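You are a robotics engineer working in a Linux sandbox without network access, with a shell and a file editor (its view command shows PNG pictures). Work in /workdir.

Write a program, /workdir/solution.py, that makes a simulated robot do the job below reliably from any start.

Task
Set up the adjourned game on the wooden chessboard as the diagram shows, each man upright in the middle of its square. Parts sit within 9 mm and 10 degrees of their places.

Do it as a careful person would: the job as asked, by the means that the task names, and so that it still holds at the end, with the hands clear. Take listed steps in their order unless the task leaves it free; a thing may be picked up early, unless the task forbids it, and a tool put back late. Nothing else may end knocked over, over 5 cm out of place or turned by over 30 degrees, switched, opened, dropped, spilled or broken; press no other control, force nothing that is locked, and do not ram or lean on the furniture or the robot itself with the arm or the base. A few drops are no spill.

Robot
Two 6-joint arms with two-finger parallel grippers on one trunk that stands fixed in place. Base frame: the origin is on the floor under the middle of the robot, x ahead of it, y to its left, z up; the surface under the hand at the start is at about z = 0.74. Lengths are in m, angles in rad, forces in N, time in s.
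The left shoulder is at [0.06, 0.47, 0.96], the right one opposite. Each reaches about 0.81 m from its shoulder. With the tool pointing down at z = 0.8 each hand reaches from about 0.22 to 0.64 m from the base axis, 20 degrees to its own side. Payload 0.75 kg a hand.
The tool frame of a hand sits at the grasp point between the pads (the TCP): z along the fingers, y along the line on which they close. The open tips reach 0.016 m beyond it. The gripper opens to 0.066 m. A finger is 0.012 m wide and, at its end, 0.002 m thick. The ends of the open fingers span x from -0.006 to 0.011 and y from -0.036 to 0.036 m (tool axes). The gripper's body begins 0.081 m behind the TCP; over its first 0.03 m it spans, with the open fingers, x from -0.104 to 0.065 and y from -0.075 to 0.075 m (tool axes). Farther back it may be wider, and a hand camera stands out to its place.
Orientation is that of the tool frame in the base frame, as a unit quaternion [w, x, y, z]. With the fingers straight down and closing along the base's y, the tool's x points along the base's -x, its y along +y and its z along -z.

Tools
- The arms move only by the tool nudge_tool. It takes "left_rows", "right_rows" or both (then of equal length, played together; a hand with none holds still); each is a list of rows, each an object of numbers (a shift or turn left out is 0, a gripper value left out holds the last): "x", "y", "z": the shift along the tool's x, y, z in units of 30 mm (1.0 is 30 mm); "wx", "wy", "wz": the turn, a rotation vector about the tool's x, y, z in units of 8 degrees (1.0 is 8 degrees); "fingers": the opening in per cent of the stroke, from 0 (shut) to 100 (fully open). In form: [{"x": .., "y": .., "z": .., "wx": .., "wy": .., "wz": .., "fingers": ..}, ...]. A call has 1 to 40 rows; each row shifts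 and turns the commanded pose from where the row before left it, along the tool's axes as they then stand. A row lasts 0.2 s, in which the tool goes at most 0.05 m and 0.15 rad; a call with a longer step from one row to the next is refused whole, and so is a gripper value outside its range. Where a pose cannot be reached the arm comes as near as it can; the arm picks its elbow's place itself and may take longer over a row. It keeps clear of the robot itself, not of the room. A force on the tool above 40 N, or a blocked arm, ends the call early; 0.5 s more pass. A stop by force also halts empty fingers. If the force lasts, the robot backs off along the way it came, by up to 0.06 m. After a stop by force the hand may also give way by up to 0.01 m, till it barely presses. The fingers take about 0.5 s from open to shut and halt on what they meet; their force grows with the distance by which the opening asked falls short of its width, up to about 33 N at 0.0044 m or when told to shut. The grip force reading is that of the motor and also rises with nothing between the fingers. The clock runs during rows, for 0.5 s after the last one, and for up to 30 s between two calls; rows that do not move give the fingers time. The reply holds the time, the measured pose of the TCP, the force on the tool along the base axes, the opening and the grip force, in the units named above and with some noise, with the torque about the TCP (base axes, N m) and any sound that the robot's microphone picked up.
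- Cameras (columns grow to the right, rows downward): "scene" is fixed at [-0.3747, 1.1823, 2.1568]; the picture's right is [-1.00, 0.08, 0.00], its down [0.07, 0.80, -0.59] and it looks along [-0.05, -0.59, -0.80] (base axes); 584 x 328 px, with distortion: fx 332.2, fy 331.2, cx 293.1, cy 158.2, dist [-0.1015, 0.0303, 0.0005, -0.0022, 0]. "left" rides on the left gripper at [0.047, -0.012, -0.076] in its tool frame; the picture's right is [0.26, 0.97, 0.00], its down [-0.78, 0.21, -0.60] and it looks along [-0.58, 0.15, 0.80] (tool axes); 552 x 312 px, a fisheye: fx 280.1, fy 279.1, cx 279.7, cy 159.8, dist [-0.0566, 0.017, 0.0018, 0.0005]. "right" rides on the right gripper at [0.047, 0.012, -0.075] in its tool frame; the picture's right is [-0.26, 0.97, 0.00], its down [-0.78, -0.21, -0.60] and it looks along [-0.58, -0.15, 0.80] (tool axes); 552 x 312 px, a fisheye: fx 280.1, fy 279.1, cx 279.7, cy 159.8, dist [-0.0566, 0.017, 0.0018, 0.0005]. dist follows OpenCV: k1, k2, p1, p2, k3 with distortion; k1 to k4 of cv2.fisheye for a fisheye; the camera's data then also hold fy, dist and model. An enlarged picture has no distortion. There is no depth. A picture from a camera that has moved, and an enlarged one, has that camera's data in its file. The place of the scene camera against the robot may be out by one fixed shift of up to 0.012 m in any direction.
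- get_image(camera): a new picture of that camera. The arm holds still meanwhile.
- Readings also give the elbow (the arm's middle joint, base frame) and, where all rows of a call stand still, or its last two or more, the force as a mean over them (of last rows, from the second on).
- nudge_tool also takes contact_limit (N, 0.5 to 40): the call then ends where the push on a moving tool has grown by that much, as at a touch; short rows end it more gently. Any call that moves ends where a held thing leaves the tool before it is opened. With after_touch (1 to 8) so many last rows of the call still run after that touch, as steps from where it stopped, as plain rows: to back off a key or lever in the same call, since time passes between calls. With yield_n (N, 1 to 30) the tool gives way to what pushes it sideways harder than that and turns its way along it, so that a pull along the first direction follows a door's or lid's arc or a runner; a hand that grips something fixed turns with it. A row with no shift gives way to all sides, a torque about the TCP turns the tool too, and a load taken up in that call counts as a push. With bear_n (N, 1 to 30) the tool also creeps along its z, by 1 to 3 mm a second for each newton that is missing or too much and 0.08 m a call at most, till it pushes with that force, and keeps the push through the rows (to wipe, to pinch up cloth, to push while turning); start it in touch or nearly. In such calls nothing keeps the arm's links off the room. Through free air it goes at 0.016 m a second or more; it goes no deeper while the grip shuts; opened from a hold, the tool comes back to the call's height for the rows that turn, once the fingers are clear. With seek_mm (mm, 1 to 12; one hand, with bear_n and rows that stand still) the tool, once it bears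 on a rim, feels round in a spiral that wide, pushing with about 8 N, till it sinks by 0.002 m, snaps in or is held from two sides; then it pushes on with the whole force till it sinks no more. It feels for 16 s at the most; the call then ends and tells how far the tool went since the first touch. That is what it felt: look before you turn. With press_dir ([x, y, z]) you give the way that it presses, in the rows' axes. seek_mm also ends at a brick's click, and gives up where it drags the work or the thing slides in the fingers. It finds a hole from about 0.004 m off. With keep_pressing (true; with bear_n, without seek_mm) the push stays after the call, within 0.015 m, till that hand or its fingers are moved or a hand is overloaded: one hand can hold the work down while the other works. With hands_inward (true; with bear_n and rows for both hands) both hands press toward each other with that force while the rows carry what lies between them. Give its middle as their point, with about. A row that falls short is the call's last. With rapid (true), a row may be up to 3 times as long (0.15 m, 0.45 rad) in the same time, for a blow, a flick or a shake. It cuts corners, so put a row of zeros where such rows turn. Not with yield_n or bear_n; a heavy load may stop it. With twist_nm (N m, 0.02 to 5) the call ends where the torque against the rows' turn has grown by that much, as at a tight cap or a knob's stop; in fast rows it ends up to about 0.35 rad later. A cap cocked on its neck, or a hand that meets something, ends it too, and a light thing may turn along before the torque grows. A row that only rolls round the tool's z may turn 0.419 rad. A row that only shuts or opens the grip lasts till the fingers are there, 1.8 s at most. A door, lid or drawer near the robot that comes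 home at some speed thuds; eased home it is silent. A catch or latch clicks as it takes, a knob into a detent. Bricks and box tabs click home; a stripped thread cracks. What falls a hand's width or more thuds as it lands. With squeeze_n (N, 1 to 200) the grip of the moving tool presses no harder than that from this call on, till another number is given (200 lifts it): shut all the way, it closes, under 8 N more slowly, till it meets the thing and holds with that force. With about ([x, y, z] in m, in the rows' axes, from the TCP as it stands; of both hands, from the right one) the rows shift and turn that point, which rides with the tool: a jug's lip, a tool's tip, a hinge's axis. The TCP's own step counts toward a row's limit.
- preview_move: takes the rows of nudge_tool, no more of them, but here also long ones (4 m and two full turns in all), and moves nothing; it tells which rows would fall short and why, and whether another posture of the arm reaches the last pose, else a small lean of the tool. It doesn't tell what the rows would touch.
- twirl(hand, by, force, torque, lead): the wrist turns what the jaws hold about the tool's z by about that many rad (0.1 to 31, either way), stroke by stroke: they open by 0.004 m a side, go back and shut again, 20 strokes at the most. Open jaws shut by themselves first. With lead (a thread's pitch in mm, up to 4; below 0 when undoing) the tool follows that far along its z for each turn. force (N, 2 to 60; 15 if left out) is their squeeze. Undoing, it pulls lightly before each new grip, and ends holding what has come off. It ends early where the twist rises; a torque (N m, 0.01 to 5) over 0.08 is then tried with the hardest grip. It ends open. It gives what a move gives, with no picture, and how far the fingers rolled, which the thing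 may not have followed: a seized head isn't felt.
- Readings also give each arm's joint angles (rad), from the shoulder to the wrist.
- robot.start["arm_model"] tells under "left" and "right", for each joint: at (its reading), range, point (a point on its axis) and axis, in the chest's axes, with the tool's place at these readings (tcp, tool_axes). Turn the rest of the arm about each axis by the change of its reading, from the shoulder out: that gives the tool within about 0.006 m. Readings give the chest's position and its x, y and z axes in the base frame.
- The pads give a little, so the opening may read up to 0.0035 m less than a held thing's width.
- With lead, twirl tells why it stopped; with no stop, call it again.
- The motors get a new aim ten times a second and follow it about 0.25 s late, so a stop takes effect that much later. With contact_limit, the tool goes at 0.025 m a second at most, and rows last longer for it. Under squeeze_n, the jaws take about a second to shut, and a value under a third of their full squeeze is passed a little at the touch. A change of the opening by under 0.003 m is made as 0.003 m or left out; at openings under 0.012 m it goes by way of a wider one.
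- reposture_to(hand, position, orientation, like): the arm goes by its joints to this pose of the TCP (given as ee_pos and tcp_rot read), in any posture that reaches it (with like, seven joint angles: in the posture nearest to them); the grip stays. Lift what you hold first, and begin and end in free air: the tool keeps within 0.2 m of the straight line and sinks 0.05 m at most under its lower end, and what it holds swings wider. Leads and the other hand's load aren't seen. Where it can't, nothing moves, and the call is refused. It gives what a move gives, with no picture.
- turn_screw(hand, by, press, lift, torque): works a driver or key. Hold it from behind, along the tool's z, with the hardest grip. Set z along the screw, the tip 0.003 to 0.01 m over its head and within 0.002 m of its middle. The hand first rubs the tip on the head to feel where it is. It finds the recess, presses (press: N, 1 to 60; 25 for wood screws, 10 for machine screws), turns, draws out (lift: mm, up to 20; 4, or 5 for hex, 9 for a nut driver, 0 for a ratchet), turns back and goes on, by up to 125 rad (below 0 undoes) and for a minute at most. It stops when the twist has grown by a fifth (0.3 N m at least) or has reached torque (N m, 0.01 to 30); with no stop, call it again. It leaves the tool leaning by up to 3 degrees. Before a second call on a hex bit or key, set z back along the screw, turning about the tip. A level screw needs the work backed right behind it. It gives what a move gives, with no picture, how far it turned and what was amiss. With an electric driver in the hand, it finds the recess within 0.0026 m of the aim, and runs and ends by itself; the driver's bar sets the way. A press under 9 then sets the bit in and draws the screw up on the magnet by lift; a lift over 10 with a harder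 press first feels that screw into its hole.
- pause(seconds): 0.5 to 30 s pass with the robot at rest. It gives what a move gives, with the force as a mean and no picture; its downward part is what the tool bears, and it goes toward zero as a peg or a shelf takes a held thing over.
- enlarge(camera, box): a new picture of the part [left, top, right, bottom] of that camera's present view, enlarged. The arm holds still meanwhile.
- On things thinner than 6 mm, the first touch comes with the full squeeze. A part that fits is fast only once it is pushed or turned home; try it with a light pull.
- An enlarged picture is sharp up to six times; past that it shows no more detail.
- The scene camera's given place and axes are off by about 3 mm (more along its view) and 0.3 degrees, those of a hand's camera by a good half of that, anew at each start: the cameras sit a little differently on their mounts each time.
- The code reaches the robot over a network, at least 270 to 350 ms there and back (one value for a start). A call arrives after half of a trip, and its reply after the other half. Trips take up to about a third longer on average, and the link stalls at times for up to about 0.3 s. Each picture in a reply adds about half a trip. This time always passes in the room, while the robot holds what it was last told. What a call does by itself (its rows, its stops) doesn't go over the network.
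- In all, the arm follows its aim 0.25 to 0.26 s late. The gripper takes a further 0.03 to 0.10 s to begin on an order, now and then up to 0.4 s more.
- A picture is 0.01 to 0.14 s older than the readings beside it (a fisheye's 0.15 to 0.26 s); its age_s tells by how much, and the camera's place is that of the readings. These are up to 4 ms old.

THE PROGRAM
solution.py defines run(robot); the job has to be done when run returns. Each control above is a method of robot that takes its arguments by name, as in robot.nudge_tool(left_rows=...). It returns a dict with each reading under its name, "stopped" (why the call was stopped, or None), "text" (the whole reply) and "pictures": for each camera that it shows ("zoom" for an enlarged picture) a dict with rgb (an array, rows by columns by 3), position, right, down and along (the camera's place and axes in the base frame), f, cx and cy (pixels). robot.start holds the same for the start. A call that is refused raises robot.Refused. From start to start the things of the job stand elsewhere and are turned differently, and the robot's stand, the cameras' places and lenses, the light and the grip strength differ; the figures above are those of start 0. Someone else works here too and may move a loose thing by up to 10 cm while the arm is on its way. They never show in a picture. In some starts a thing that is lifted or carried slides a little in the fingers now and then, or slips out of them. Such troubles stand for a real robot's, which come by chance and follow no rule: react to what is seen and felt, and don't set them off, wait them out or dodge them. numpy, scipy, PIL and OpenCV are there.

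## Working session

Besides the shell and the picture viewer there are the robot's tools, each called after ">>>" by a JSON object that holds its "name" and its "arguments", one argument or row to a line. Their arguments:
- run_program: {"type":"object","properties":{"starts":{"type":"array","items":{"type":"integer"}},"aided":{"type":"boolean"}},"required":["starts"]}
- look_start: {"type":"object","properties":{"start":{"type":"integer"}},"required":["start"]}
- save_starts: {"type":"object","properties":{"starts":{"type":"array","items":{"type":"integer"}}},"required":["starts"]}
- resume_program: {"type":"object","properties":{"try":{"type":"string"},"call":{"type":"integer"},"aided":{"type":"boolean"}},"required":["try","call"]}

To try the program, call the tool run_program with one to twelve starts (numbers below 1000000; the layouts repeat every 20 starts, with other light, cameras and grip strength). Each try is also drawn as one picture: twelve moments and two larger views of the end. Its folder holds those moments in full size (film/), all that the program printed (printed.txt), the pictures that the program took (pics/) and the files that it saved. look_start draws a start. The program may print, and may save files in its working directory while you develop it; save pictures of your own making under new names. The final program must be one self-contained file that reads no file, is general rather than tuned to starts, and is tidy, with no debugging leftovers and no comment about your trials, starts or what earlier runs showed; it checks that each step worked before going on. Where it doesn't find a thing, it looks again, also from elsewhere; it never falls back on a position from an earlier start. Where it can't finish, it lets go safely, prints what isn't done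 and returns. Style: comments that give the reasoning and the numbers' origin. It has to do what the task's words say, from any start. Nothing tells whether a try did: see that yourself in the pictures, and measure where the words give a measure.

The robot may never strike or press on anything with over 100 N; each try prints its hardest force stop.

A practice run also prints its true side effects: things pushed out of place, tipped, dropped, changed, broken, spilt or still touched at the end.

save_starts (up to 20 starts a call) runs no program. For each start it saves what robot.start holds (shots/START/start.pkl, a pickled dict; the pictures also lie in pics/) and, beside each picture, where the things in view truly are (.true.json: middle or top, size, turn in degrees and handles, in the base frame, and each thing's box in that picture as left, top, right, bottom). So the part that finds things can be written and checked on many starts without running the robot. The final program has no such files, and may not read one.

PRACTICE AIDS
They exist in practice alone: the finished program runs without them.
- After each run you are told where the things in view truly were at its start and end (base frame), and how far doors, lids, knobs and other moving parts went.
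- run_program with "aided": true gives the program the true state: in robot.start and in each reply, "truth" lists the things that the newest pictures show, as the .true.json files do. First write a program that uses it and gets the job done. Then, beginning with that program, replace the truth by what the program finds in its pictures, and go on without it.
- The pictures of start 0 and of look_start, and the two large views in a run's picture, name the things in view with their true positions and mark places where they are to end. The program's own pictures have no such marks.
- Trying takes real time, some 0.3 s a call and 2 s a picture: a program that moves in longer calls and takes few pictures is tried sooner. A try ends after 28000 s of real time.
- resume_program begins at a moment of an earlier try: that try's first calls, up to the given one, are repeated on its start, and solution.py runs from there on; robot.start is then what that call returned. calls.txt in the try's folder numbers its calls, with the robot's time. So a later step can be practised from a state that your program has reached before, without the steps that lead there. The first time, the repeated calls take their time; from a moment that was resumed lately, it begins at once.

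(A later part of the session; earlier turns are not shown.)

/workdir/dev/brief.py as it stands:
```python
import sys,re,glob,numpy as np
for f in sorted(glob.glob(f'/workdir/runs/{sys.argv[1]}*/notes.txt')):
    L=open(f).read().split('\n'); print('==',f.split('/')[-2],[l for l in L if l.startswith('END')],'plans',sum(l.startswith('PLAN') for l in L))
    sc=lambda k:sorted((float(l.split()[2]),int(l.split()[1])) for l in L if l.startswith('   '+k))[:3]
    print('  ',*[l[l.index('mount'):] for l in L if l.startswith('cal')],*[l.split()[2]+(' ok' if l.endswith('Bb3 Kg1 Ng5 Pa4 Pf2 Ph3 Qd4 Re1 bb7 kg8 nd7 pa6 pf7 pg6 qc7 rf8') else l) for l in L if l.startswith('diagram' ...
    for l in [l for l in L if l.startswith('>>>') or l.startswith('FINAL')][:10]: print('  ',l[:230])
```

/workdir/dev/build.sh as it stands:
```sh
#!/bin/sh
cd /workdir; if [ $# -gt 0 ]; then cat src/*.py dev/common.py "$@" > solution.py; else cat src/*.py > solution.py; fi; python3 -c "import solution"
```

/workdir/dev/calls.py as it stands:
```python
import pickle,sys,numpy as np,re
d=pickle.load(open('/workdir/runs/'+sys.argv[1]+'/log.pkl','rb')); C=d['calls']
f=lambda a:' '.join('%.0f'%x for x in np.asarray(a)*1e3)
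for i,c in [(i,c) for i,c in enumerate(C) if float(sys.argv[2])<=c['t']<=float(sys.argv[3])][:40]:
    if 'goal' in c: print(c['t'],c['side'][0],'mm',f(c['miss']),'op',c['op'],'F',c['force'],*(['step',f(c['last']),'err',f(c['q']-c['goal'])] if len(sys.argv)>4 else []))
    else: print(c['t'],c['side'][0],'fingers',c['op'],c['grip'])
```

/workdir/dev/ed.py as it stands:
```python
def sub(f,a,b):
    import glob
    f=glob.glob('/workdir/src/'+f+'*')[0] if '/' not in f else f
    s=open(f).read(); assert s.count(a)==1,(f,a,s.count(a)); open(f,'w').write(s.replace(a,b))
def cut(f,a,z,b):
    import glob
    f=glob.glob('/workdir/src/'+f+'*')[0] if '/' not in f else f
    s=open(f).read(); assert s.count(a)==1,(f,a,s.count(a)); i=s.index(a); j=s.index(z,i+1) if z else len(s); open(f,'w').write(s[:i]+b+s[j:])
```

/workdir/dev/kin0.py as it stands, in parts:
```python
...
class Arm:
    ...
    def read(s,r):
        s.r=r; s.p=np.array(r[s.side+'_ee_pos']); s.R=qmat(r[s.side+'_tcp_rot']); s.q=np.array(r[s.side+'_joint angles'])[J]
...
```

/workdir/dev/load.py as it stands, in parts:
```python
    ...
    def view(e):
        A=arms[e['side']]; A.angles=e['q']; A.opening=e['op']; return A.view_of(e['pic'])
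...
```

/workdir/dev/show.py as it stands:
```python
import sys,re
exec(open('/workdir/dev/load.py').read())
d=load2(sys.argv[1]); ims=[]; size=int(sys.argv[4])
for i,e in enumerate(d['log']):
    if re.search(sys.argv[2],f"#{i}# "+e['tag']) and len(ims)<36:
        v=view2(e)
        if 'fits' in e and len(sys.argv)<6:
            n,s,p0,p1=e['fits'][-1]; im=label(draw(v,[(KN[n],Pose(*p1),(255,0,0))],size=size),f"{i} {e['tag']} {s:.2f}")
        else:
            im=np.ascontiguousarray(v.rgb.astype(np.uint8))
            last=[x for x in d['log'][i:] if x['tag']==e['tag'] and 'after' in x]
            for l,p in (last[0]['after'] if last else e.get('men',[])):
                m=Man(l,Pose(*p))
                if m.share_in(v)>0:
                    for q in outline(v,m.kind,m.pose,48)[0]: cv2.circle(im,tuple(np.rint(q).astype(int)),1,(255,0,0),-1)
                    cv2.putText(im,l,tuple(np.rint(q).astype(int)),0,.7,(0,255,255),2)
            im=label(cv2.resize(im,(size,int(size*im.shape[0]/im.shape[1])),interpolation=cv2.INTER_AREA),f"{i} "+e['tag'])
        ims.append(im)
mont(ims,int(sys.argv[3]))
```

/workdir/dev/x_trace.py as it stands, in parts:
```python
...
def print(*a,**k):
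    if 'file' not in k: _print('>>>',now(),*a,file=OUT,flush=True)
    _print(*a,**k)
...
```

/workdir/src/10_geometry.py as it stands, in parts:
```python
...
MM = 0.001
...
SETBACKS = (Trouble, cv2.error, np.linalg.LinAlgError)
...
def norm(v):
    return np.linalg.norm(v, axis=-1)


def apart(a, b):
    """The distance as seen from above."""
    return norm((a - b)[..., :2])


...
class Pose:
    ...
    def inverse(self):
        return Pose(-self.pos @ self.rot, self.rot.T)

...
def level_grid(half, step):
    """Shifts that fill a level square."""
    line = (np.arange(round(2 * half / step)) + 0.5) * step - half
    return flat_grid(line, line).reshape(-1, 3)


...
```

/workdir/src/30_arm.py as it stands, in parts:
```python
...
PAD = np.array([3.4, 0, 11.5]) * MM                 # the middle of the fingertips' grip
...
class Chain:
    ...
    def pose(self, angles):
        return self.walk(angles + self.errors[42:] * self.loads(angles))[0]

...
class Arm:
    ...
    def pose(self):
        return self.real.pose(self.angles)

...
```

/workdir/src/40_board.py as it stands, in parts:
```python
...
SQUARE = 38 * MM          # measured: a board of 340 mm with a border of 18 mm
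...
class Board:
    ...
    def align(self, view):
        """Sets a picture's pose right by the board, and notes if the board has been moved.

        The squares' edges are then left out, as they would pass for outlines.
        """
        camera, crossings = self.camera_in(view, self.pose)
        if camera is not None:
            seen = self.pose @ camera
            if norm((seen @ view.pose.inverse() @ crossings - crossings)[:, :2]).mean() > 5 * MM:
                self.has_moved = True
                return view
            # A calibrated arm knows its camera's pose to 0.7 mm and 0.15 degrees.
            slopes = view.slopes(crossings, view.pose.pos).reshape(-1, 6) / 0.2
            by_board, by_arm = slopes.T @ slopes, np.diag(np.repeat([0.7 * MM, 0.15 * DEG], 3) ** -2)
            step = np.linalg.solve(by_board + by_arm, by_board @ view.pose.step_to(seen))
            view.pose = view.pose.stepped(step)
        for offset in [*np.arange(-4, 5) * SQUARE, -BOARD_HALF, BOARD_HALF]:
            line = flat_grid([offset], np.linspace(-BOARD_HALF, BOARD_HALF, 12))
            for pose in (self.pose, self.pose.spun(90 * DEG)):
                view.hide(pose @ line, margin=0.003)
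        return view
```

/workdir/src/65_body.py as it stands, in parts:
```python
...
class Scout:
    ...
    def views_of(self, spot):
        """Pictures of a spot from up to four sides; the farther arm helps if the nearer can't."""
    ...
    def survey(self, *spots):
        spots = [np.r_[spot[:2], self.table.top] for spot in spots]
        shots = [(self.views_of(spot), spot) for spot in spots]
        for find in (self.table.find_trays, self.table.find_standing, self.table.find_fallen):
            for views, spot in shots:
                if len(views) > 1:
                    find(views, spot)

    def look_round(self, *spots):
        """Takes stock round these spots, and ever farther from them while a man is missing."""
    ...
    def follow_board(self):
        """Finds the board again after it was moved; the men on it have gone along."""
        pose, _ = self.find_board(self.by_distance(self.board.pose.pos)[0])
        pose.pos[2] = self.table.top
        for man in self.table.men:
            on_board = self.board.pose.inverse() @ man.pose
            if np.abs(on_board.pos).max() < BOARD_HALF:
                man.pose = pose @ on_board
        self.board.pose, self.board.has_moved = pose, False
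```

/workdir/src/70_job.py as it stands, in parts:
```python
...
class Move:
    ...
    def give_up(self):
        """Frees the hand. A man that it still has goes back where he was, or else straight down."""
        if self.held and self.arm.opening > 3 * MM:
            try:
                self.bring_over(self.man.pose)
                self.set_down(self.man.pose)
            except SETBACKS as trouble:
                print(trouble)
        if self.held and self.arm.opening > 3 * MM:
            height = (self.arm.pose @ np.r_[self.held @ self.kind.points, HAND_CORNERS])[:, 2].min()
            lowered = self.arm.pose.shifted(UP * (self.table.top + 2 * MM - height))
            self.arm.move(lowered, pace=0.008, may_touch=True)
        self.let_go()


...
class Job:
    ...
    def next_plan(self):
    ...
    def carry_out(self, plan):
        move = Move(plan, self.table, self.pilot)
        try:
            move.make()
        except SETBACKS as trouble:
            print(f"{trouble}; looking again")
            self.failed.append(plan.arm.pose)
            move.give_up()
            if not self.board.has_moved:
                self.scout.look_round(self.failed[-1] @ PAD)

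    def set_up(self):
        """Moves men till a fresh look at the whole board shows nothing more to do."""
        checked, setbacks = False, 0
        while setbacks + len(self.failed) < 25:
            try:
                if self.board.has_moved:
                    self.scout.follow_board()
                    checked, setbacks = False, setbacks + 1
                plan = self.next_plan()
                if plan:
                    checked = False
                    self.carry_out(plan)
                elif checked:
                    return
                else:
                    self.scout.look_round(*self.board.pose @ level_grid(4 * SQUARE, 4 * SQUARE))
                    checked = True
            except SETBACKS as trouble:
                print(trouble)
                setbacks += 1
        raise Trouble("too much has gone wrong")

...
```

```bash
cd /workdir && python3 - <<'E'
exec(open('/workdir/dev/ed.py').read())
sub('40','''            if norm((seen @ view.pose.inverse() @ crossings - crossings)[:, :2]).mean() > 5 * MM:
''','''            # A shift by whole squares shows only in crossings beyond the board's last ones.
            beyond = np.abs(self.pose.inverse() @ crossings).max(axis=1) > 3.5 * SQUARE
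            if apart(seen @ view.pose.inverse() @ crossings, crossings).mean() > 5 * MM or beyond.sum() > 2:
''')
sub('65','''        shots = [(self.views_of(spot), spot) for spot in spots]
''','''        for _ in range(2):
            self.follow_board()
            shots = [(self.views_of(spot), spot) for spot in spots]
            if not self.board.has_moved:
                break
''')
sub('65','''        """Finds the board again after it was moved; the men on it have gone along."""
''','''        """Finds the board again if it was moved; the men on it have gone along."""
        if not self.board.has_moved:
            return
''')
sub('70','''            if not self.board.has_moved:
                self.scout.look_round(self.failed[-1] @ PAD)
''','''            self.scout.look_round(self.failed[-1] @ PAD)
''')
cut('70','        checked, setbacks = False, 0','            except SETBACKS as trouble:\n                print(trouble)\n                setbacks','''        checked, setbacks = None, 0    # `checked` is the board's pose at that look
        while setbacks + len(self.failed) < 25:
            try:
                self.scout.follow_board()
                plan, board = self.next_plan(), self.board.pose
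                if plan:
                    checked = None
                    self.carry_out(plan)
                elif checked is board:
                    return
                else:
                    self.scout.look_round(*board @ level_grid(4 * SQUARE, 4 * SQUARE))    # its quarters
                    checked = board
                    setbacks += self.board.pose is not board
''')
E
sed -n '/def set_up/,/def finish/p' src/70_job.py; dev/build.sh dev/x_trace.py
```

```text
    def set_up(self):
        """Moves men till a fresh look at the whole board shows nothing more to do."""
        checked, setbacks = None, 0    # `checked` is the board's pose at that look
        while setbacks + len(self.failed) < 25:
            try:
                self.scout.follow_board()
                plan, board = self.next_plan(), self.board.pose
                if plan:
                    checked = None
                    self.carry_out(plan)
                elif checked is board:
                    return
                else:
                    self.scout.look_round(*board @ level_grid(4 * SQUARE, 4 * SQUARE))    # its quarters
                    checked = board
                    setbacks += self.board.pose is not board
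            except SETBACKS as trouble:
                print(trouble)
                setbacks += 1
        raise Trouble("too much has gone wrong")

    def finish(self):
```

>>> {"name": "run_program", "arguments": {
  "starts": [100,101,102,103,110,113]
}}

```text
start 100: the program ran to its end; ended at 856 s after 397 calls; force stops 0; side effects: none; picture: runs/020_start100/film.png
truly, at the start (base frame, m): wooden chessboard middle [0.362, -0.104, 0.746], turned -91.0 degrees; white wooden king middle [0.313, 0.168, 0.778], turned -108.0 degrees; white wooden queen middle [0.363, 0.225, 0.774], turned 113.0 degrees; white wooden rook middle [0.307, 0.219, 0.765], turned -75.0 degrees; white wooden pawn middle [0.368, 0.167, 0.762], turned 116.0 degrees; white wooden pawn middle [0.478, 0.167, 0.762], turned -140.0 degrees; black wooden king middle [0.283, -0.4, 0.778], turned -176.0 degrees; black wooden queen middle [0.391, -0.399, 0.774], turned 15.0 degrees; black wooden rook middle [0.449, -0.346, 0.765], turned -126.0 degrees; black wooden bishop middle [0.339, -0.347, 0.77], turned -133.0 degrees; black wooden knight middle [0.389, -0.35, 0.767], turned 88.0 degrees; black wooden pawn middle [0.334, -0.404, 0.762], turned -89.0 degrees; black wooden pawn middle [0.445, -0.4, 0.762], turned -151.0 degrees; black wooden pawn middle [0.278, -0.351, 0.762], turned 170.0 degrees; black chessmen tray middle [0.364, -0.375, 0.747], turned -89.0 degrees; white chessmen tray middle [0.393, 0.194, 0.747], turned -89.0 degrees
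truly, at the end (base frame, m): wooden chessboard middle [0.362, -0.104, 0.746], turned -91.0 degrees; white wooden king middle [0.227, -0.195, 0.786], turned -78.0 degrees; white wooden queen middle [0.344, -0.085, 0.782], turned 143.0 degrees; white wooden rook middle [0.228, -0.121, 0.773], turned -75.0 degrees; white wooden bishop middle [0.309, -0.009, 0.778], turned -168.0 degrees; white wooden knight middle [0.379, -0.199, 0.775], turned 0.0 degrees; white wooden pawn middle [0.302, -0.236, 0.77], turned 89.0 degrees; white wooden pawn middle [0.266, -0.162, 0.77], turned -170.0 degrees; white wooden pawn middle [0.346, 0.029, 0.77], turned -172.0 degrees; black wooden king middle [0.489, -0.203, 0.786], turned -131.0 degrees; black wooden queen middle [0.458, -0.049, 0.782], turned 60.0 degrees; black wooden rook middle [0.492, -0.165, 0.773], turned -110.0 degrees; black wooden bishop middle [0.46, -0.01, 0.778], turned -43.0 degrees; black wooden knight middle [0.457, -0.087, 0.775], turned 90.0 degrees; black wooden pawn middle [0.453, -0.163, 0.77], turned -105.0 degrees; black wooden pawn middle [0.415, -0.2, 0.77], turned -121.0 degrees

start 101: the program ran to its end; ended at 859 s after 396 calls; force stops 0; side effects: none; picture: runs/020_start101/film.png
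truly, at the start (base frame, m): wooden chessboard middle [0.424, -0.007, 0.746], turned -88.0 degrees; white wooden king middle [0.364, 0.234, 0.778], turned -102.0 degrees; white wooden queen middle [0.407, 0.296, 0.774], turned 120.0 degrees; white wooden rook middle [0.352, 0.284, 0.765], turned -68.0 degrees; white wooden bishop middle [0.469, 0.298, 0.77], turned -137.0 degrees; white wooden knight middle [0.473, 0.247, 0.767], turned 44.0 degrees; white wooden pawn middle [0.419, 0.239, 0.762], turned 122.0 degrees; white wooden pawn middle [0.528, 0.252, 0.762], turned -133.0 degrees; black wooden king middle [0.377, -0.304, 0.778], turned -179.0 degrees; black wooden queen middle [0.486, -0.309, 0.774], turned 12.0 degrees; black wooden rook middle [0.547, -0.259, 0.765], turned -130.0 degrees; black wooden bishop middle [0.436, -0.254, 0.77], turned -136.0 degrees; black wooden knight middle [0.486, -0.26, 0.767], turned 85.0 degrees; black wooden pawn middle [0.428, -0.311, 0.762], turned -93.0 degrees; black wooden pawn middle [0.539, -0.313, 0.762], turned -155.0 degrees; black wooden pawn middle [0.375, -0.254, 0.762], turned 166.0 degrees
truly, at the end (base frame, m): wooden chessboard middle [0.424, -0.007, 0.746], turned -88.0 degrees; white wooden king middle [0.295, -0.109, 0.786], turned -177.0 degrees; white wooden queen middle [0.405, 0.01, 0.782], turned 91.0 degrees; white wooden rook middle [0.291, -0.031, 0.773], turned -83.0 degrees; white wooden bishop middle [0.363, 0.085, 0.778], turned -152.0 degrees; white wooden knight middle [0.447, -0.102, 0.775], turned -45.0 degrees; white wooden pawn middle [0.371, -0.143, 0.77], turned 150.0 degrees; white wooden pawn middle [0.331, -0.069, 0.77], turned -164.0 degrees; white wooden pawn middle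 [0.4, 0.125, 0.77], turned -166.0 degrees; black wooden king middle [0.56, -0.097, 0.786], turned 166.0 degrees; black wooden queen middle [0.516, 0.052, 0.782], turned -3.0 degrees; black wooden rook middle [0.558, -0.061, 0.773], turned -115.0 degrees; black wooden bishop middle [0.516, 0.091, 0.778], turned -105.0 degrees; black wooden knight middle [0.52, 0.017, 0.775], turned 75.0 degrees; black wooden pawn middle [0.484, -0.099, 0.77], turned -78.0 degrees; black wooden pawn middle [0.475, 0.129, 0.77], turned -111.0 degrees

start 102: the program ran to its end; ended at 827 s after 386 calls; force stops 0; side effects: none; picture: runs/020_start102/film.png
truly, at the start (base frame, m): wooden chessboard middle [0.389, -0.019, 0.746], turned -92.0 degrees; white wooden king middle [0.343, 0.267, 0.778], turned -125.0 degrees; white wooden queen middle [0.406, 0.307, 0.774], turned 97.0 degrees; white wooden rook middle [0.351, 0.318, 0.765], turned -91.0 degrees; white wooden bishop middle [0.464, 0.285, 0.77], turned -160.0 degrees; white wooden knight middle [0.447, 0.237, 0.767], turned 21.0 degrees; white wooden pawn middle [0.395, 0.25, 0.762], turned 99.0 degrees; white wooden pawn middle [0.501, 0.22, 0.762], turned -156.0 degrees; white wooden pawn middle [0.512, 0.27, 0.762], turned -174.0 degrees; black wooden king middle [0.374, -0.339, 0.778], turned -177.0 degrees; black wooden queen middle [0.483, -0.34, 0.774], turned 14.0 degrees; black wooden rook middle [0.541, -0.287, 0.765], turned -127.0 degrees; black wooden bishop middle [0.431, -0.287, 0.77], turned -133.0 degrees; black wooden knight middle [0.481, -0.29, 0.767], turned 87.0 degrees; black wooden pawn middle [0.426, -0.344, 0.762], turned -90.0 degrees; black wooden pawn middle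 [0.536, -0.341, 0.762], turned -152.0 degrees
truly, at the end (base frame, m): wooden chessboard middle [0.389, -0.019, 0.746], turned -92.0 degrees; white wooden king middle [0.254, -0.11, 0.786], turned 146.0 degrees; white wooden queen middle [0.37, 0.002, 0.782], turned 75.0 degrees; white wooden rook middle [0.255, -0.034, 0.773], turned -107.0 degrees; white wooden bishop middle [0.335, 0.078, 0.778], turned 169.0 degrees; white wooden knight middle [0.407, -0.117, 0.775], turned -45.0 degrees; white wooden pawn middle [0.328, -0.152, 0.77], turned 115.0 degrees; white wooden pawn middle [0.291, -0.072, 0.77], turned 172.0 degrees; white wooden pawn middle [0.375, 0.114, 0.77], turned 155.0 degrees; black wooden king middle [0.518, -0.119, 0.786], turned -132.0 degrees; black wooden queen middle [0.485, 0.035, 0.782], turned 30.0 degrees; black wooden rook middle [0.52, -0.081, 0.773], turned -112.0 degrees; black wooden bishop middle [0.485, 0.074, 0.778], turned -118.0 degrees; black wooden knight middle [0.484, -0.003, 0.775], turned 75.0 degrees; black wooden pawn middle [0.444, -0.115, 0.77], turned -75.0 degrees; black wooden pawn middle [0.451, 0.114, 0.77], turned -153.0 degrees

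start 103: the program ran to its end; ended at 804 s after 372 calls; force stops 0; side effects: none; picture: runs/020_start103/film.png
truly, at the start (base frame, m): wooden chessboard middle [0.35, -0.103, 0.746], turned -91.0 degrees; white wooden king middle [0.298, 0.152, 0.778], turned -113.0 degrees; white wooden queen middle [0.352, 0.205, 0.774], turned 109.0 degrees; white wooden rook middle [0.295, 0.204, 0.765], turned -79.0 degrees; white wooden bishop middle [0.413, 0.194, 0.77], turned -148.0 degrees; white wooden knight middle [0.406, 0.144, 0.767], turned 33.0 degrees; white wooden pawn middle [0.352, 0.146, 0.762], turned 111.0 degrees; white wooden pawn middle [0.462, 0.138, 0.762], turned -144.0 degrees; white wooden pawn middle [0.463, 0.19, 0.762], turned -162.0 degrees; black wooden king middle [0.333, -0.443, 0.778], turned -178.0 degrees; black wooden queen middle [0.442, -0.447, 0.774], turned 13.0 degrees; black wooden rook middle [0.502, -0.395, 0.765], turned -129.0 degrees; black wooden bishop middle [0.392, -0.392, 0.77], turned -135.0 degrees; black wooden knight middle [0.441, -0.397, 0.767], turned 86.0 degrees; black wooden pawn middle [0.385, -0.449, 0.762], turned -92.0 degrees; black wooden pawn middle [0.496, -0.449, 0.762], turned -154.0 degrees
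truly, at the end (base frame, m): wooden chessboard middle [0.35, -0.103, 0.746], turned -91.0 degrees; white wooden king middle [0.215, -0.195, 0.786], turned -97.0 degrees; white wooden queen middle [0.332, -0.085, 0.782], turned 48.0 degrees; white wooden rook middle [0.216, -0.119, 0.773], turned -94.0 degrees; white wooden bishop middle [0.296, -0.007, 0.778], turned -178.0 degrees; white wooden knight middle [0.369, -0.199, 0.775], turned 0.0 degrees; white wooden pawn middle [0.289, -0.234, 0.77], turned 142.0 degrees; white wooden pawn middle [0.254, -0.158, 0.77], turned -175.0 degrees; white wooden pawn middle [0.334, 0.032, 0.77], turned -176.0 degrees; black wooden king middle [0.479, -0.202, 0.786], turned -118.0 degrees; black wooden queen middle [0.445, -0.051, 0.782], turned 74.0 degrees; black wooden rook middle [0.482, -0.163, 0.773], turned -114.0 degrees; black wooden bishop middle [0.444, -0.012, 0.778], turned -60.0 degrees; black wooden knight middle [0.444, -0.088, 0.775], turned 90.0 degrees; black wooden pawn middle [0.409, 0.028, 0.77], turned -121.0 degrees; black wooden pawn middle [0.443, -0.163, 0.77], turned -139.0 degrees

start 110: the program ran to its end; ended at 999 s after 481 calls; force stops 0; side effects: none; picture: runs/020_start110/film.png
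truly, at the start (base frame, m): wooden chessboard middle [0.535, -0.056, 0.746], turned -88.0 degrees; white wooden king middle [0.455, 0.184, 0.778], turned -102.0 degrees; white wooden queen middle [0.498, 0.246, 0.774], turned 120.0 degrees; white wooden rook middle [0.443, 0.234, 0.765], turned -69.0 degrees; white wooden bishop middle [0.56, 0.248, 0.77], turned -137.0 degrees; white wooden knight middle [0.563, 0.197, 0.767], turned 44.0 degrees; white wooden pawn middle [0.51, 0.189, 0.762], turned 122.0 degrees; white wooden pawn middle [0.619, 0.202, 0.762], turned -134.0 degrees; white wooden pawn middle [0.61, 0.252, 0.762], turned -151.0 degrees; black wooden king middle [0.462, -0.398, 0.778], turned -170.0 degrees; black wooden queen middle [0.571, -0.386, 0.774], turned 21.0 degrees; black wooden rook middle [0.623, -0.327, 0.765], turned -121.0 degrees; black wooden bishop middle [0.513, -0.339, 0.77], turned -127.0 degrees; black wooden knight middle [0.563, -0.337, 0.767], turned 94.0 degrees; black wooden pawn middle [0.514, -0.397, 0.762], turned -84.0 degrees; black wooden pawn middle [0.624, -0.381, 0.762], turned -146.0 degrees
truly, at the end (base frame, m): wooden chessboard middle [0.535, -0.056, 0.746], turned -88.0 degrees; white wooden king middle [0.405, -0.156, 0.786], turned -132.0 degrees; white wooden queen middle [0.517, -0.039, 0.782], turned 150.0 degrees; white wooden rook middle [0.404, -0.081, 0.773], turned -130.0 degrees; white wooden bishop middle [0.475, 0.037, 0.778], turned -152.0 degrees; white wooden knight middle [0.558, -0.15, 0.775], turned 0.0 degrees; white wooden pawn middle [0.512, 0.076, 0.77], turned 107.0 degrees; white wooden pawn middle [0.483, -0.191, 0.77], turned -178.0 degrees; white wooden pawn middle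 [0.443, -0.116, 0.77], turned 164.0 degrees; black wooden king middle [0.67, -0.149, 0.786], turned -95.0 degrees; black wooden queen middle [0.627, 0.002, 0.782], turned 21.0 degrees; black wooden rook middle [0.667, -0.11, 0.773], turned -60.0 degrees; black wooden bishop middle [0.626, 0.043, 0.778], turned -95.0 degrees; black wooden knight middle [0.633, -0.032, 0.775], turned 45.0 degrees; black wooden pawn middle [0.597, -0.149, 0.77], turned -23.0 degrees; black wooden pawn middle [0.631, -0.109, 0.77], turned -100.0 degrees

start 113: the program ran to its end; ended at 1519 s after 604 calls; force stops 0; side effects: none; picture: runs/020_start113/film.png
truly, at the start (base frame, m): wooden chessboard middle [0.436, -0.023, 0.746], turned -90.0 degrees; white wooden king middle [0.353, 0.234, 0.778], turned -108.0 degrees; white wooden queen middle [0.403, 0.291, 0.774], turned 114.0 degrees; white wooden rook middle [0.346, 0.286, 0.765], turned -75.0 degrees; white wooden bishop middle [0.464, 0.286, 0.77], turned -143.0 degrees; white wooden knight middle [0.462, 0.235, 0.767], turned 37.0 degrees; white wooden pawn middle [0.408, 0.233, 0.762], turned 116.0 degrees; white wooden pawn middle [0.518, 0.234, 0.762], turned -140.0 degrees; white wooden pawn middle [0.515, 0.285, 0.762], turned -157.0 degrees; black wooden king middle [0.379, -0.301, 0.778], turned -175.0 degrees; black wooden queen middle [0.487, -0.3, 0.774], turned 16.0 degrees; black wooden rook middle [0.545, -0.246, 0.765], turned -126.0 degrees; black wooden bishop middle [0.435, -0.248, 0.77], turned -132.0 degrees; black wooden knight middle [0.484, -0.251, 0.767], turned 88.0 degrees; black wooden pawn middle [0.43, -0.305, 0.762], turned -89.0 degrees; black wooden pawn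 middle [0.541, -0.3, 0.762], turned -151.0 degrees
truly, at the end (base frame, m): wooden chessboard middle [0.436, -0.023, 0.746], turned -90.0 degrees; white wooden king middle [0.303, -0.115, 0.786], turned -93.0 degrees; white wooden queen middle [0.419, -0.005, 0.782], turned 83.0 degrees; white wooden rook middle [0.305, -0.044, 0.773], turned -90.0 degrees; white wooden bishop middle [0.38, 0.071, 0.778], turned -158.0 degrees; white wooden knight middle [0.456, -0.119, 0.775], turned 0.0 degrees; white wooden pawn middle [0.341, -0.08, 0.77], turned 150.0 degrees; white wooden pawn middle [0.379, -0.156, 0.77], turned -172.0 degrees; white wooden pawn middle [0.415, 0.11, 0.77], turned -173.0 degrees; black wooden king middle [0.571, -0.116, 0.786], turned 30.0 degrees; black wooden queen middle [0.531, 0.033, 0.782], turned 16.0 degrees; black wooden bishop middle [0.532, 0.072, 0.778], turned -116.0 degrees; black wooden knight middle [0.532, -0.003, 0.775], turned 75.0 degrees; black wooden pawn middle [0.493, 0.11, 0.77], turned -59.0 degrees; black wooden pawn middle [0.492, -0.119, 0.77], turned 170.0 degrees; white chessmen tray middle [0.433, 0.261, 0.747], turned -89.0 degrees
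the right arm didn't get there (stopped in row 7 (right hand): the held thing left the tool; the commanded pose is now the measured one); looking again
the right hand stays short of [ 0.463 -0.323  0.767]; looking again
the right arm didn't get there (stopped in row 6 (right hand): the held thing left the tool; the commanded pose is now the measured one); looking again
the right arm didn't get there (stopped in row 4 (right hand): the held thing left the tool; the commanded pose is now the measured one); looking again
the white pawn is not seen at [0.405 0.234 0.746]; looking again
```

```bash
cd /workdir; python3 dev/brief.py 020; ls runs/020_start113; cat runs/020_start113/printed.txt | head -20
```

```text
== 020_start100 ['END 855.8 real 1331 cpu 179 136 pics 261 calls'] plans 18
   mount [ 1.4 1.7 -4.6 ] 8 mount [ -3.0 -0.7 1.0 ] 8 4 ok locate [(0.49, 91), (0.49, 106), (0.49, 111)] inhand [(0.44, 112), (0.47, 98), (0.51, 118)] survey ['0.64', '0.50', '0.51', '0.48', '0.51', '0.54']
   FINAL Pa4:0.7 pa6:1.7 Bb3:2.8 bb7:1.5 qc7:0.1 Qd4:0.7 nd7:0.6 Re1:1.9 Pf2:3.2 pf7:2.1 rf8:1.9 Kg1:0.9 Ng5:0.3 pg6:1.6 kg8:3.4 Ph3:0.7
== 020_start101 ['END 858.7 real 1292 cpu 200 136 pics 260 calls'] plans 18
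   mount [ -3.2 0.9 4.1 ] 8 mount [ 0.6 2.5 -1.0 ] 8 4 ok locate [(0.48, 91), (0.52, 31), (0.52, 36)] inhand [(0.51, 43), (0.52, 92), (0.52, 113)] survey ['0.65', '0.58', '0.52', '0.55', '0.49', '0.56']
   FINAL Pa4:0.5 pa6:1.0 Bb3:0.3 bb7:1.0 qc7:2.0 Qd4:1.4 nd7:2.0 Re1:1.3 Pf2:1.2 pf7:2.1 rf8:1.9 Kg1:1.3 Ng5:0.5 pg6:0.6 kg8:0.6 Ph3:1.4
== 020_start102 ['END 826.8 real 1262 cpu 183 131 pics 255 calls'] plans 17
   mount [ 0.3 -0.4 0.4 ] 8 mount [ -1.0 0.4 -0.8 ] 8 4 ok locate [(0.46, 86), (0.47, 31), (0.47, 89)] inhand [(0.48, 107), (0.48, 113), (0.5, 72)] survey ['0.61', '0.58', '0.54', '0.58', '0.42', '0.52']
   FINAL Pa4:1.3 pa6:1.9 Bb3:0.5 bb7:1.4 qc7:0.7 Qd4:1.2 nd7:1.4 Re1:0.7 Pf2:1.1 pf7:1.3 rf8:1.4 Kg1:1.1 Ng5:3.0 pg6:1.2 kg8:1.9 Ph3:2.5
== 020_start103 ['END 804.0 real 1215 cpu 161 131 pics 241 calls'] plans 17
   mount [ 0.9 2.4 -1.9 ] 8 mount [ -1.5 0.4 0.6 ] 8 4 ok locate [(0.53, 84), (0.55, 61), (0.55, 81)] inhand [(0.54, 77), (0.55, 107), (0.55, 108)] survey ['0.66', '0.60', '0.47', '0.60', '0.43', '0.45']
   FINAL Pa4:2.3 pa6:1.7 Bb3:0.5 bb7:3.5 qc7:3.0 Qd4:1.1 nd7:2.2 Re1:1.0 Pf2:0.8 pf7:0.5 rf8:0.5 Kg1:0.8 Ng5:1.8 pg6:0.3 kg8:1.6 Ph3:1.4
== 020_start110 ['END 998.9 real 1458 cpu 185 156 pics 325 calls'] plans 22
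   mount [ 1.4 -0.2 0.2 ] 8 mount [ 0.5 0.6 -3.6 ] 8 4 ok locate [(0.49, 36), (0.49, 46), (0.49, 54)] inhand [(0.47, 137), (0.48, 77), (0.49, 32)] survey ['0.66', '0.56', '0.47', '0.53', '0.50', '0.56']
   FINAL Pa4:0.6 pa6:0.5 Bb3:0.8 bb7:1.2 qc7:2.1 Qd4:2.1 nd7:3.9 Re1:2.7 Pf2:1.5 pf7:1.3 rf8:2.8 Kg1:0.4 Ng5:0.9 pg6:1.4 kg8:2.2 Ph3:0.4
== 020_start113 ['END 1518.4 real 2394 cpu 628 190 pics 414 calls'] plans 28
   mount [ 0.8 0.2 -1.5 ] 8 mount [ -0.8 0.1 0.2 ] 8 4 ok locate [(0.11, 124), (0.33, 97), (0.33, 98)] inhand [(0.35, 99), (0.38, 100), (0.42, 111)] survey ['0.66', '0.53', '0.53', '0.39', '0.42', '0.64', '0.49', '0.70', '0.50', '0.68', '0.50', '0.49']
   >>> 282.8 the right arm didn't get there (stopped in row 7 (right hand): the held thing left the tool; the commanded pose is now the measured one); looking again
   >>> 346.7 the right hand stays short of [ 0.463 -0.323  0.767]; looking again
   >>> 751.5 the right arm didn't get there (stopped in row 6 (right hand): the held thing left the tool; the commanded pose is now the measured one); looking again
   >>> 871.8 the right arm didn't get there (stopped in row 4 (right hand): the held thing left the tool; the commanded pose is now the measured one); looking again
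   >>> 1040.2 the white pawn is not seen at [0.405 0.234 0.746]; looking again
   FINAL Pa4:1.7 pa6:0.1 Bb3:0.8 bb7:0.6 qc7:1.3 Qd4:1.3 nd7:0.7 Re1:2.0 Pf2:0.6 pf7:1.6 rf8:1.1 Kg1:3.1 Ng5:0.7 pg6:1.8 kg8:2.0 Ph3:0.7
calls.txt
film
film.png
log.pkl
notes.txt
pics
printed.txt
solution.py
the right arm didn't get there (stopped in row 7 (right hand): the held thing left the tool; the commanded pose is now the measured one); looking again
the right hand stays short of [ 0.463 -0.323  0.767]; looking again
the right arm didn't get there (stopped in row 6 (right hand): the held thing left the tool; the commanded pose is now the measured one); looking again
the right arm didn't get there (stopped in row 4 (right hand): the held thing left the tool; the commanded pose is now the measured one); looking again
the white pawn is not seen at [0.405 0.234 0.746]; looking again
```

```bash
cd /workdir && grep -n -B6 -A9 '>>>' runs/020_start113/notes.txt | cut -c1-190 | head -120
```

```text
26-   locate 44 0.59 [ 0.1 -0.2 ] 
27-PLAN 265.9 black king right  effort 1.3 [ 376.6 -300.7 746.1 ] to [ 3.5 -2.5 ] tilt 0 lean 20 20 twist 47 25 cpu 1
28-   locate 45 0.64 [ 0.1 0.6 ] 
29-   locate 46 0.54 [ 0.0 -0.0 ] 
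30-   shut 14.3 of 16.0 head at [ 4.1 0.1 11.4 ]
31-STOPPED 282.8 stopped in row 7 (right hand): the held thing left the tool; the commanded pose is now the measured one
32:>>> 282.8 the right arm didn't get there (stopped in row 7 (right hand): the held thing left the tool; the commanded pose is now the measured one); looking again
33-survey 303.0 pic 50 [ 386.9 -291.5 754.1 ] cpu 18 p:0.62 b:0.57 p:0.55 p:0.53 missing k n 15
34-survey 303.0 pic 50 [ 386.9 -291.5 754.1 ] cpu 33 k_:0.39 missing  n 16
35-PLAN 303.0 black king right lying effort 14.8 [ 410.3 -322.0 760.9 ] to [ -3.0 -3.9 ] tilt 96 lean 10 10 twist -21 36 cpu 31
36-   locate 51 0.34 [ -0.7 -0.4 ] 
37:>>> 346.7 the right hand stays short of [ 0.463 -0.323  0.767]; looking again
38-survey 366.3 pic 55 [ 462.2 -322.1 754.1 ] cpu 17 p:0.65 b:0.59 p:0.55 p:0.53 k_:0.42 missing  n 16
39-PLAN 366.3 black bishop right  effort 4.2 [ 432.8 -247.5 746.1 ] to [ -1.5 -1.5 ] tilt 0 lean -0 -0 twist -1 -6 cpu 27
40-   locate 56 0.69 [ 0.4 0.6 ] 
41-   locate 57 0.67 [ 0.1 0.1 ] 
42-   shut 12.0 of 12.4 head at [ 5.1 -0.2 11.6 ]
43-   inhand 58 0.76 op 12.0 head [ 4.3 -0.3 12.5 ] turn [ -0.6 0.2 -0.0 ] tilt 1 
44-   inhand 59 0.77 op 12.0 head [ 4.2 -0.5 12.5 ] turn [ -0.1 0.0 -0.0 ] tilt 0 
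45-   locate 60 0.74 [ 1.7 0.8 ] 
46-PLAN 425.5 black bishop left  effort 1.1 [ 378.5 -78.6 754.1 ] to [ 2.5 2.5 ] tilt 0 lean 20 20 twist -0 -20 cpu 13
--
87-   locate 90 0.40 [ 3.0 2.5 ] 
88-PLAN 704.8 black king right lying effort 6.5 [ 323.1 -166.8 767.6 ] to [ 3.5 -2.5 ] tilt 0 lean -40 56 twist 37 41 cpu 30
89-   locate 91 0.41 [ 0.0 0.6 ] 
90-   locate 92 0.36 [ -0.0 -0.2 ] 
91-   shut 14.3 of 16.0 head at [ 3.4 0.2 10.6 ]
92-STOPPED 751.5 stopped in row 6 (right hand): the held thing left the tool; the commanded pose is now the measured one
93:>>> 751.5 the right arm didn't get there (stopped in row 6 (right hand): the held thing left the tool; the commanded pose is now the measured one); looking again
94-survey 770.4 pic 96 [ 323.5 -117.4 754.1 ] cpu 16 p:0.64 missing k n 15
95-survey 770.4 pic 96 [ 323.5 -117.4 754.1 ] cpu 30 k_:0.49 missing  n 16
96-PLAN 770.4 black king right lying effort 10.6 [ 332.1 -99.5 767.6 ] to [ -3.0 -3.9 ] tilt 96 lean 10 9 twist 32 36 cpu 27
97-   locate 97 0.33 [ -1.2 -0.9 ] 
98-   locate 98 0.33 [ 0.3 0.1 ] 
99-   shut 14.3 of 16.0 head at [ 2.6 1.7 12.2 ]
100-   inhand 99 0.35 op 14.3 head [ 3.1 1.5 11.1 ] turn [ 2.0 7.1 0.2 ] tilt 103 
101-   inhand 100 0.38 op 14.3 head [ 3.1 0.7 12.3 ] turn [ 2.6 -3.2 -0.0 ] tilt 93 
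102-   locate 101 0.39 [ -1.1 2.1 ] 
103-PLAN 829.9 black king right lying effort 6.5 [ 318.9 -167.3 767.6 ] to [ 3.5 -2.5 ] tilt 0 lean -40 56 twist 35 41 cpu 26
104-   locate 102 0.41 [ 0.1 -0.5 ] 
105-   locate 103 0.34 [ -0.4 -0.1 ] 
106-   shut 14.3 of 16.0 head at [ 4.8 0.8 11.9 ]
107-STOPPED 871.8 stopped in row 4 (right hand): the held thing left the tool; the commanded pose is now the measured one
108:>>> 871.8 the right arm didn't get there (stopped in row 4 (right hand): the held thing left the tool; the commanded pose is now the measured one); looking again
109-survey 890.5 pic 107 [ 319.9 -113.3 754.1 ] cpu 15 p:0.70 missing k n 15
110-survey 890.5 pic 107 [ 319.9 -113.3 754.1 ] cpu 28 k_:0.50 missing  n 16
111-PLAN 890.5 black king right lying effort 7.4 [ 298.9 -162.2 768.8 ] to [ 3.5 -2.5 ] tilt 2 lean -40 56 twist 27 40 cpu 30
112-   locate 108 0.43 [ -0.1 1.3 ] 
113-   locate 109 0.37 [ -0.2 0.3 ] 
114-   shut 14.3 of 16.0 head at [ 4.1 0.2 11.5 ]
115-   inhand 110 0.47 op 14.3 head [ 3.2 -0.3 13.4 ] turn [ 0.2 -0.1 -0.0 ] tilt 2 
116-   inhand 111 0.42 op 14.3 head [ 3.5 0.3 13.0 ] turn [ 0.2 2.7 0.0 ] tilt 5 
117-   locate 112 0.42 [ 0.7 1.5 ] 
--
129-   inhand 120 0.68 op 17.4 head [ 2.8 0.3 11.2 ] turn [ -0.4 0.4 0.0 ] tilt 0 
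130-   inhand 121 0.65 op 17.4 head [ 2.5 0.4 11.5 ] turn [ 0.1 0.3 0.0 ] tilt 0 
131-   locate 122 0.69 [ 1.3 -1.9 ] 
132-PLAN 1021.3 white pawn left  effort 3.3 [ 404.0 234.0 746.1 ] to [ -3.0 1.5 ] tilt 0 lean -0 -0 twist -10 -1 cpu 10
133-   locate 123 0.78 [ 0.6 -0.1 ] 
134-   locate 124 0.11 [ 1.0 0.8 ] 
135:>>> 1040.2 the white pawn is not seen at [0.405 0.234 0.746]; looking again
136-survey 1060.9 pic 128 [ 405.6 233.8 754.1 ] cpu 18 B:0.79 K:0.76 P:0.76 P:0.81 P:0.72 N:0.69 p:0.68 missing  n 16
137-PLAN 1060.9 white pawn left  effort 3.3 [ 514.5 235.1 746.1 ] to [ -3.0 1.5 ] tilt 0 lean -0 -0 twist -18 -1 cpu 8
138-   locate 129 0.76 [ -0.1 -0.0 ] 
139-   locate 130 0.70 [ -0.0 -0.1 ] 
140-   shut 11.3 of 12.2 head at [ 4.1 -0.5 12.3 ]
141-   inhand 131 0.63 op 11.3 head [ 3.1 0.1 11.9 ] turn [ -0.7 0.4 -0.0 ] tilt 1 
142-   inhand 132 0.58 op 11.3 head [ 2.6 0.4 11.9 ] turn [ 0.7 0.8 0.0 ] tilt 1 
143-   locate 133 0.66 [ 0.4 -0.7 ] 
144-PLAN 1116.0 white pawn right  effort 0.1 [ 319.6 33.6 754.1 ] to [ -1.5 -3.5 ] tilt 0 lean -0 -0 twist -3 0 cpu 2
```

```bash
cd /workdir && grep -h -B2 'STOPPED.*held thing' runs/0*/notes.txt | grep -v '^--' | cut -c1-150 | tail -30; for f in runs/0*/notes.txt; do n=$(grep -c 'STOPPED.*held thing' $f); [ $n -gt 0 ] && echo $f $n $(grep -E '^PLAN|STOPPED.*held' $f | grep -B1 STOPPED | grep PLAN | cut -d' ' -f3,4,5,6); done; python3 dev/calls.py 020_start113 276 285; python3 dev/calls.py 020_start113 338 348;  python3 dev/calls.py 020_start113 745 753; python3 dev/show.py 020_start113 '#(46|47|48|51|52|53|92|103|123|124|125|127)#' 4 300 full
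```

```text
   locate 63 0.58 [ 0.2 -0.3 ] | true-est [ -1.7 0.2 0.1 ] tilt 0 z 0.745
   shut 14.3 of 16.0 head at [ 3.4 0.2 12.5 ]
STOPPED 400.1 stopped in row 5 (right hand): the held thing left the tool; the commanded pose is now the measured one
   shut 11.3 of 12.2 head at [ 4.4 0.2 12.0 ]
   inhand 78 0.76 op 11.2 head [ 3.7 -0.2 12.3 ] turn [ -0.2 1.4 -0.0 ] tilt 2 | true-est [ 33.1 40.4 -77.4 ] tilt 0 z 0.753
STOPPED 545.2 stopped in row 6 (right hand): the held thing left the tool; the commanded pose is now the measured one
   locate 46 0.54 [ 0.0 -0.0 ] 
   shut 14.3 of 16.0 head at [ 4.1 0.1 11.4 ]
STOPPED 282.8 stopped in row 7 (right hand): the held thing left the tool; the commanded pose is now the measured one
   locate 92 0.36 [ -0.0 -0.2 ] 
   shut 14.3 of 16.0 head at [ 3.4 0.2 10.6 ]
STOPPED 751.5 stopped in row 6 (right hand): the held thing left the tool; the commanded pose is now the measured one
   locate 103 0.34 [ -0.4 -0.1 ] 
   shut 14.3 of 16.0 head at [ 4.8 0.8 11.9 ]
STOPPED 871.8 stopped in row 4 (right hand): the held thing left the tool; the commanded pose is now the measured one
runs/014_start10/notes.txt 1 black king right
runs/018_start16/notes.txt 1 black pawn right
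runs/020_start113/notes.txt 3 black king right black king right lying black king right lying
276.9 r mm -1 1 0 op 0.0325 F [-0.3, -0.2, 0.0]
279.8 r fingers 0.0143 15.9
282.8 r mm -180 -176 3 op 0.0 F [-0.2, -0.1, 0.8]
284.0 r fingers 0.0319 0.2
338.9 r mm 1 -0 2 op 0.0659 F [-0.9, -0.4, 0.4]
341.5 r fingers 0.0344 0.1
345.3 r mm 1 1 5 op 0.0315 F [-3.8, -1.8, 3.5]
346.7 r mm 1 1 5 op 0.0315 F [-4.7, -1.5, 9.8]
347.7 r fingers 0.0315 0.5
745.1 r mm -1 2 -1 op 0.0321 F [2.0, 3.2, -1.0]
746.5 r mm 1 -1 -1 op 0.0321 F [2.7, 6.1, -0.6]
749.3 r fingers 0.0143 12.9
751.5 r mm -244 -2 -38 op 0.0 F [-3.6, -6.7, 0.2]
752.8 r fingers 0.0319 0.0
```

View /workdir/out/a.png

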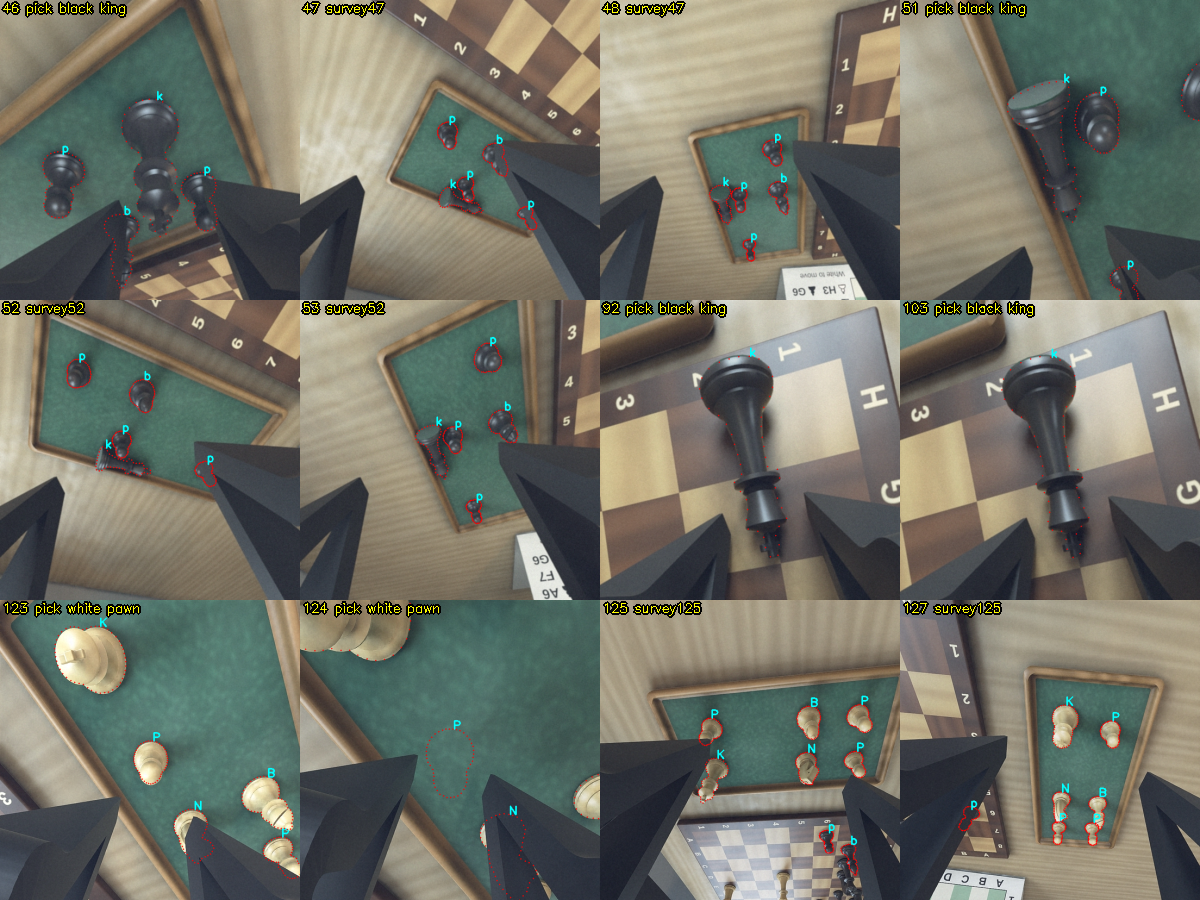

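```bash
cd /workdir && python3 - <<'E'
import glob,re,collections,numpy as np
np.set_printoptions(precision=1,suppress=True,linewidth=200)
S=collections.defaultdict(list); O=collections.defaultdict(list)
vec=lambda l,k:np.array(re.search(k+r' \[(.*?)\]',l).group(1).split(),float)
for f in sorted(glob.glob('runs/0[12]*/notes.txt')):
    if f[5:8]<'014' or f[5:8]=='015': continue
    big=[];n=0
    for l in open(f):
        if l.startswith('PLAN'): w=l.split(); kind=w[3]; ly='lying' in l; n+=1
        if l.startswith('   shut'): h=vec(l,'head at'); op=float(l.split()[1]); k=0
        if l.startswith('STOPPED') and 'held' in l: big.append(f'#{n} {kind} OUT')
        if l.startswith('   inhand'):
            k+=1
            if k==2:
                h2=vec(l,'head'); S[kind].append(h2-h); O[kind].append((h2[2],op))
                if np.linalg.norm(h2-h)>2.6: big.append(f'#{n} {kind}{"_"*ly} {h2-h}')
    print(f[5:17],n,*big)
for k in S: a=np.array(S[k]); o=np.array(O[k]); print(k,len(a),a.mean(0),a.std(0),'z',np.percentile(o[:,0],[0,50,100]),'op',np.percentile(o[:,1],[0,10,50,90,100]))
E
grep -l 'held thing' runs/0*/printed.txt runs/0*/calls.txt 2>/dev/null | head; ls dev
```

```text
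014_start10/ 29 #1 queen [-2.1 -0.7  1.7] #4 bishop [-1.9  2.   2.3] #7 king OUT #16 pawn [-1.2  1.2 -3.1] #17 queen [ 1.   1.2 -3.5] #23 rook [-0.2  1.6 -2.4]
014_start6/n 18
014_start8/n 19 #10 queen [ 0.6  0.8 -3. ] #12 pawn [-1.9 -2.6  0.5]
014_start9/n 18
016_start0/n 0
017_start0/n 0
018_start11/ 28 #1 knight [ 2.  -0.4 -2. ] #19 pawn [-0.7  0.7 -2.7]
018_start12/ 26 #9 pawn [ 1.8  0.3 -3.2] #25 king [ 1.5  0.5 -2.2]
018_start16/ 29 #10 pawn OUT #20 pawn_ [0.9 1.8 2.2] #25 king [ 1.3 -0.5 -2.6]
018_start17/ 23 #18 pawn [ 1.3  0.6 -2.7]
019_start18/ 26 #14 pawn [-1.7 -0.8  3.2] #18 pawn [ 1.7 -1.1 -2.9]
019_start19/ 19 #1 knight [ 2.4 -0.7 -2.6] #5 queen [0.6 1.1 3.2]
020_start100 18 #17 king [ 1.  -0.2 -2.6]
020_start101 18
020_start102 17 #2 queen [ 1.8 -0.5  2.1] #12 pawn [ 1.9 -0.3 -3.4] #13 pawn [-2.5  1.3 -1.3]
020_start103 17
020_start110 22 #10 queen [-0.3 -0.3 -3.4]
020_start113 28 #1 knight [ 2.5  0.8 -0.6] #4 king OUT #8 pawn [-2.4 -2.   1.5] #11 pawn [-1.   0.2  2.4] #13 king OUT #15 king OUT
queen 35 [ 0.1 -0.1 -0.4] [0.9 0.7 1.5] z [ 7.7 11.2 15.5] op [14.6 14.6 14.7 14.9 15. ]
knight 40 [ 0.5 -0.  -0.5] [0.8 0.7 1. ] z [ 9.4 11.1 13.6] op [8.8 9.  9.  9.2 9.2]
bishop 45 [-0.1  0.3 -0.1] [0.6 0.7 0.8] z [10.1 11.7 14.7] op [11.8 12.  12.  12.1 12.2]
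rook 34 [-0.2  0.3 -0. ] [0.7 0.6 0.9] z [ 9.3 11.4 14. ] op [17.  17.  17.2 17.4 23. ]
king 36 [ 0.5  0.  -0.6] [0.7 0.7 1.1] z [ 9.2 11.1 16.7] op [14.3 14.3 14.3 14.5 25.8]
pawn 118 [-0.   0.1 -0.4] [0.9 0.8 1.2] z [ 7.3 11.4 16.2] op [10.9 11.1 11.2 11.3 11.5]
runs/014_start10/printed.txt
runs/018_start16/printed.txt
runs/020_start113/printed.txt
an1.py
an10.py
an11.py
an12.py
an13.py
an14.py
an15.py
an16.py
an17.py
an18.py
an19.py
an2.py
an20.py
an21.py
an22.py
an23.py
an24.py
an25.py
an26.py
an27.py
an28.py
an29.py
an3.py
an30.py
an31.py
an32.py
an33.py
an4.py
an40.py
an41.py
an5.py
an6.py
an7.py
an8.py
an9.py
brief.py
build.sh
calls.py
common.py
ed.py
kin0.py
lat0.py
list.py
load.py
mc_plan.py
mont.py
show.py
sim_plan.py
viz.py
x_collect.py
x_ctl.py
x_ctl2.py
x_drop.py
x_grasp.py
x_prev.py
x_shift.py
x_trace.py
```

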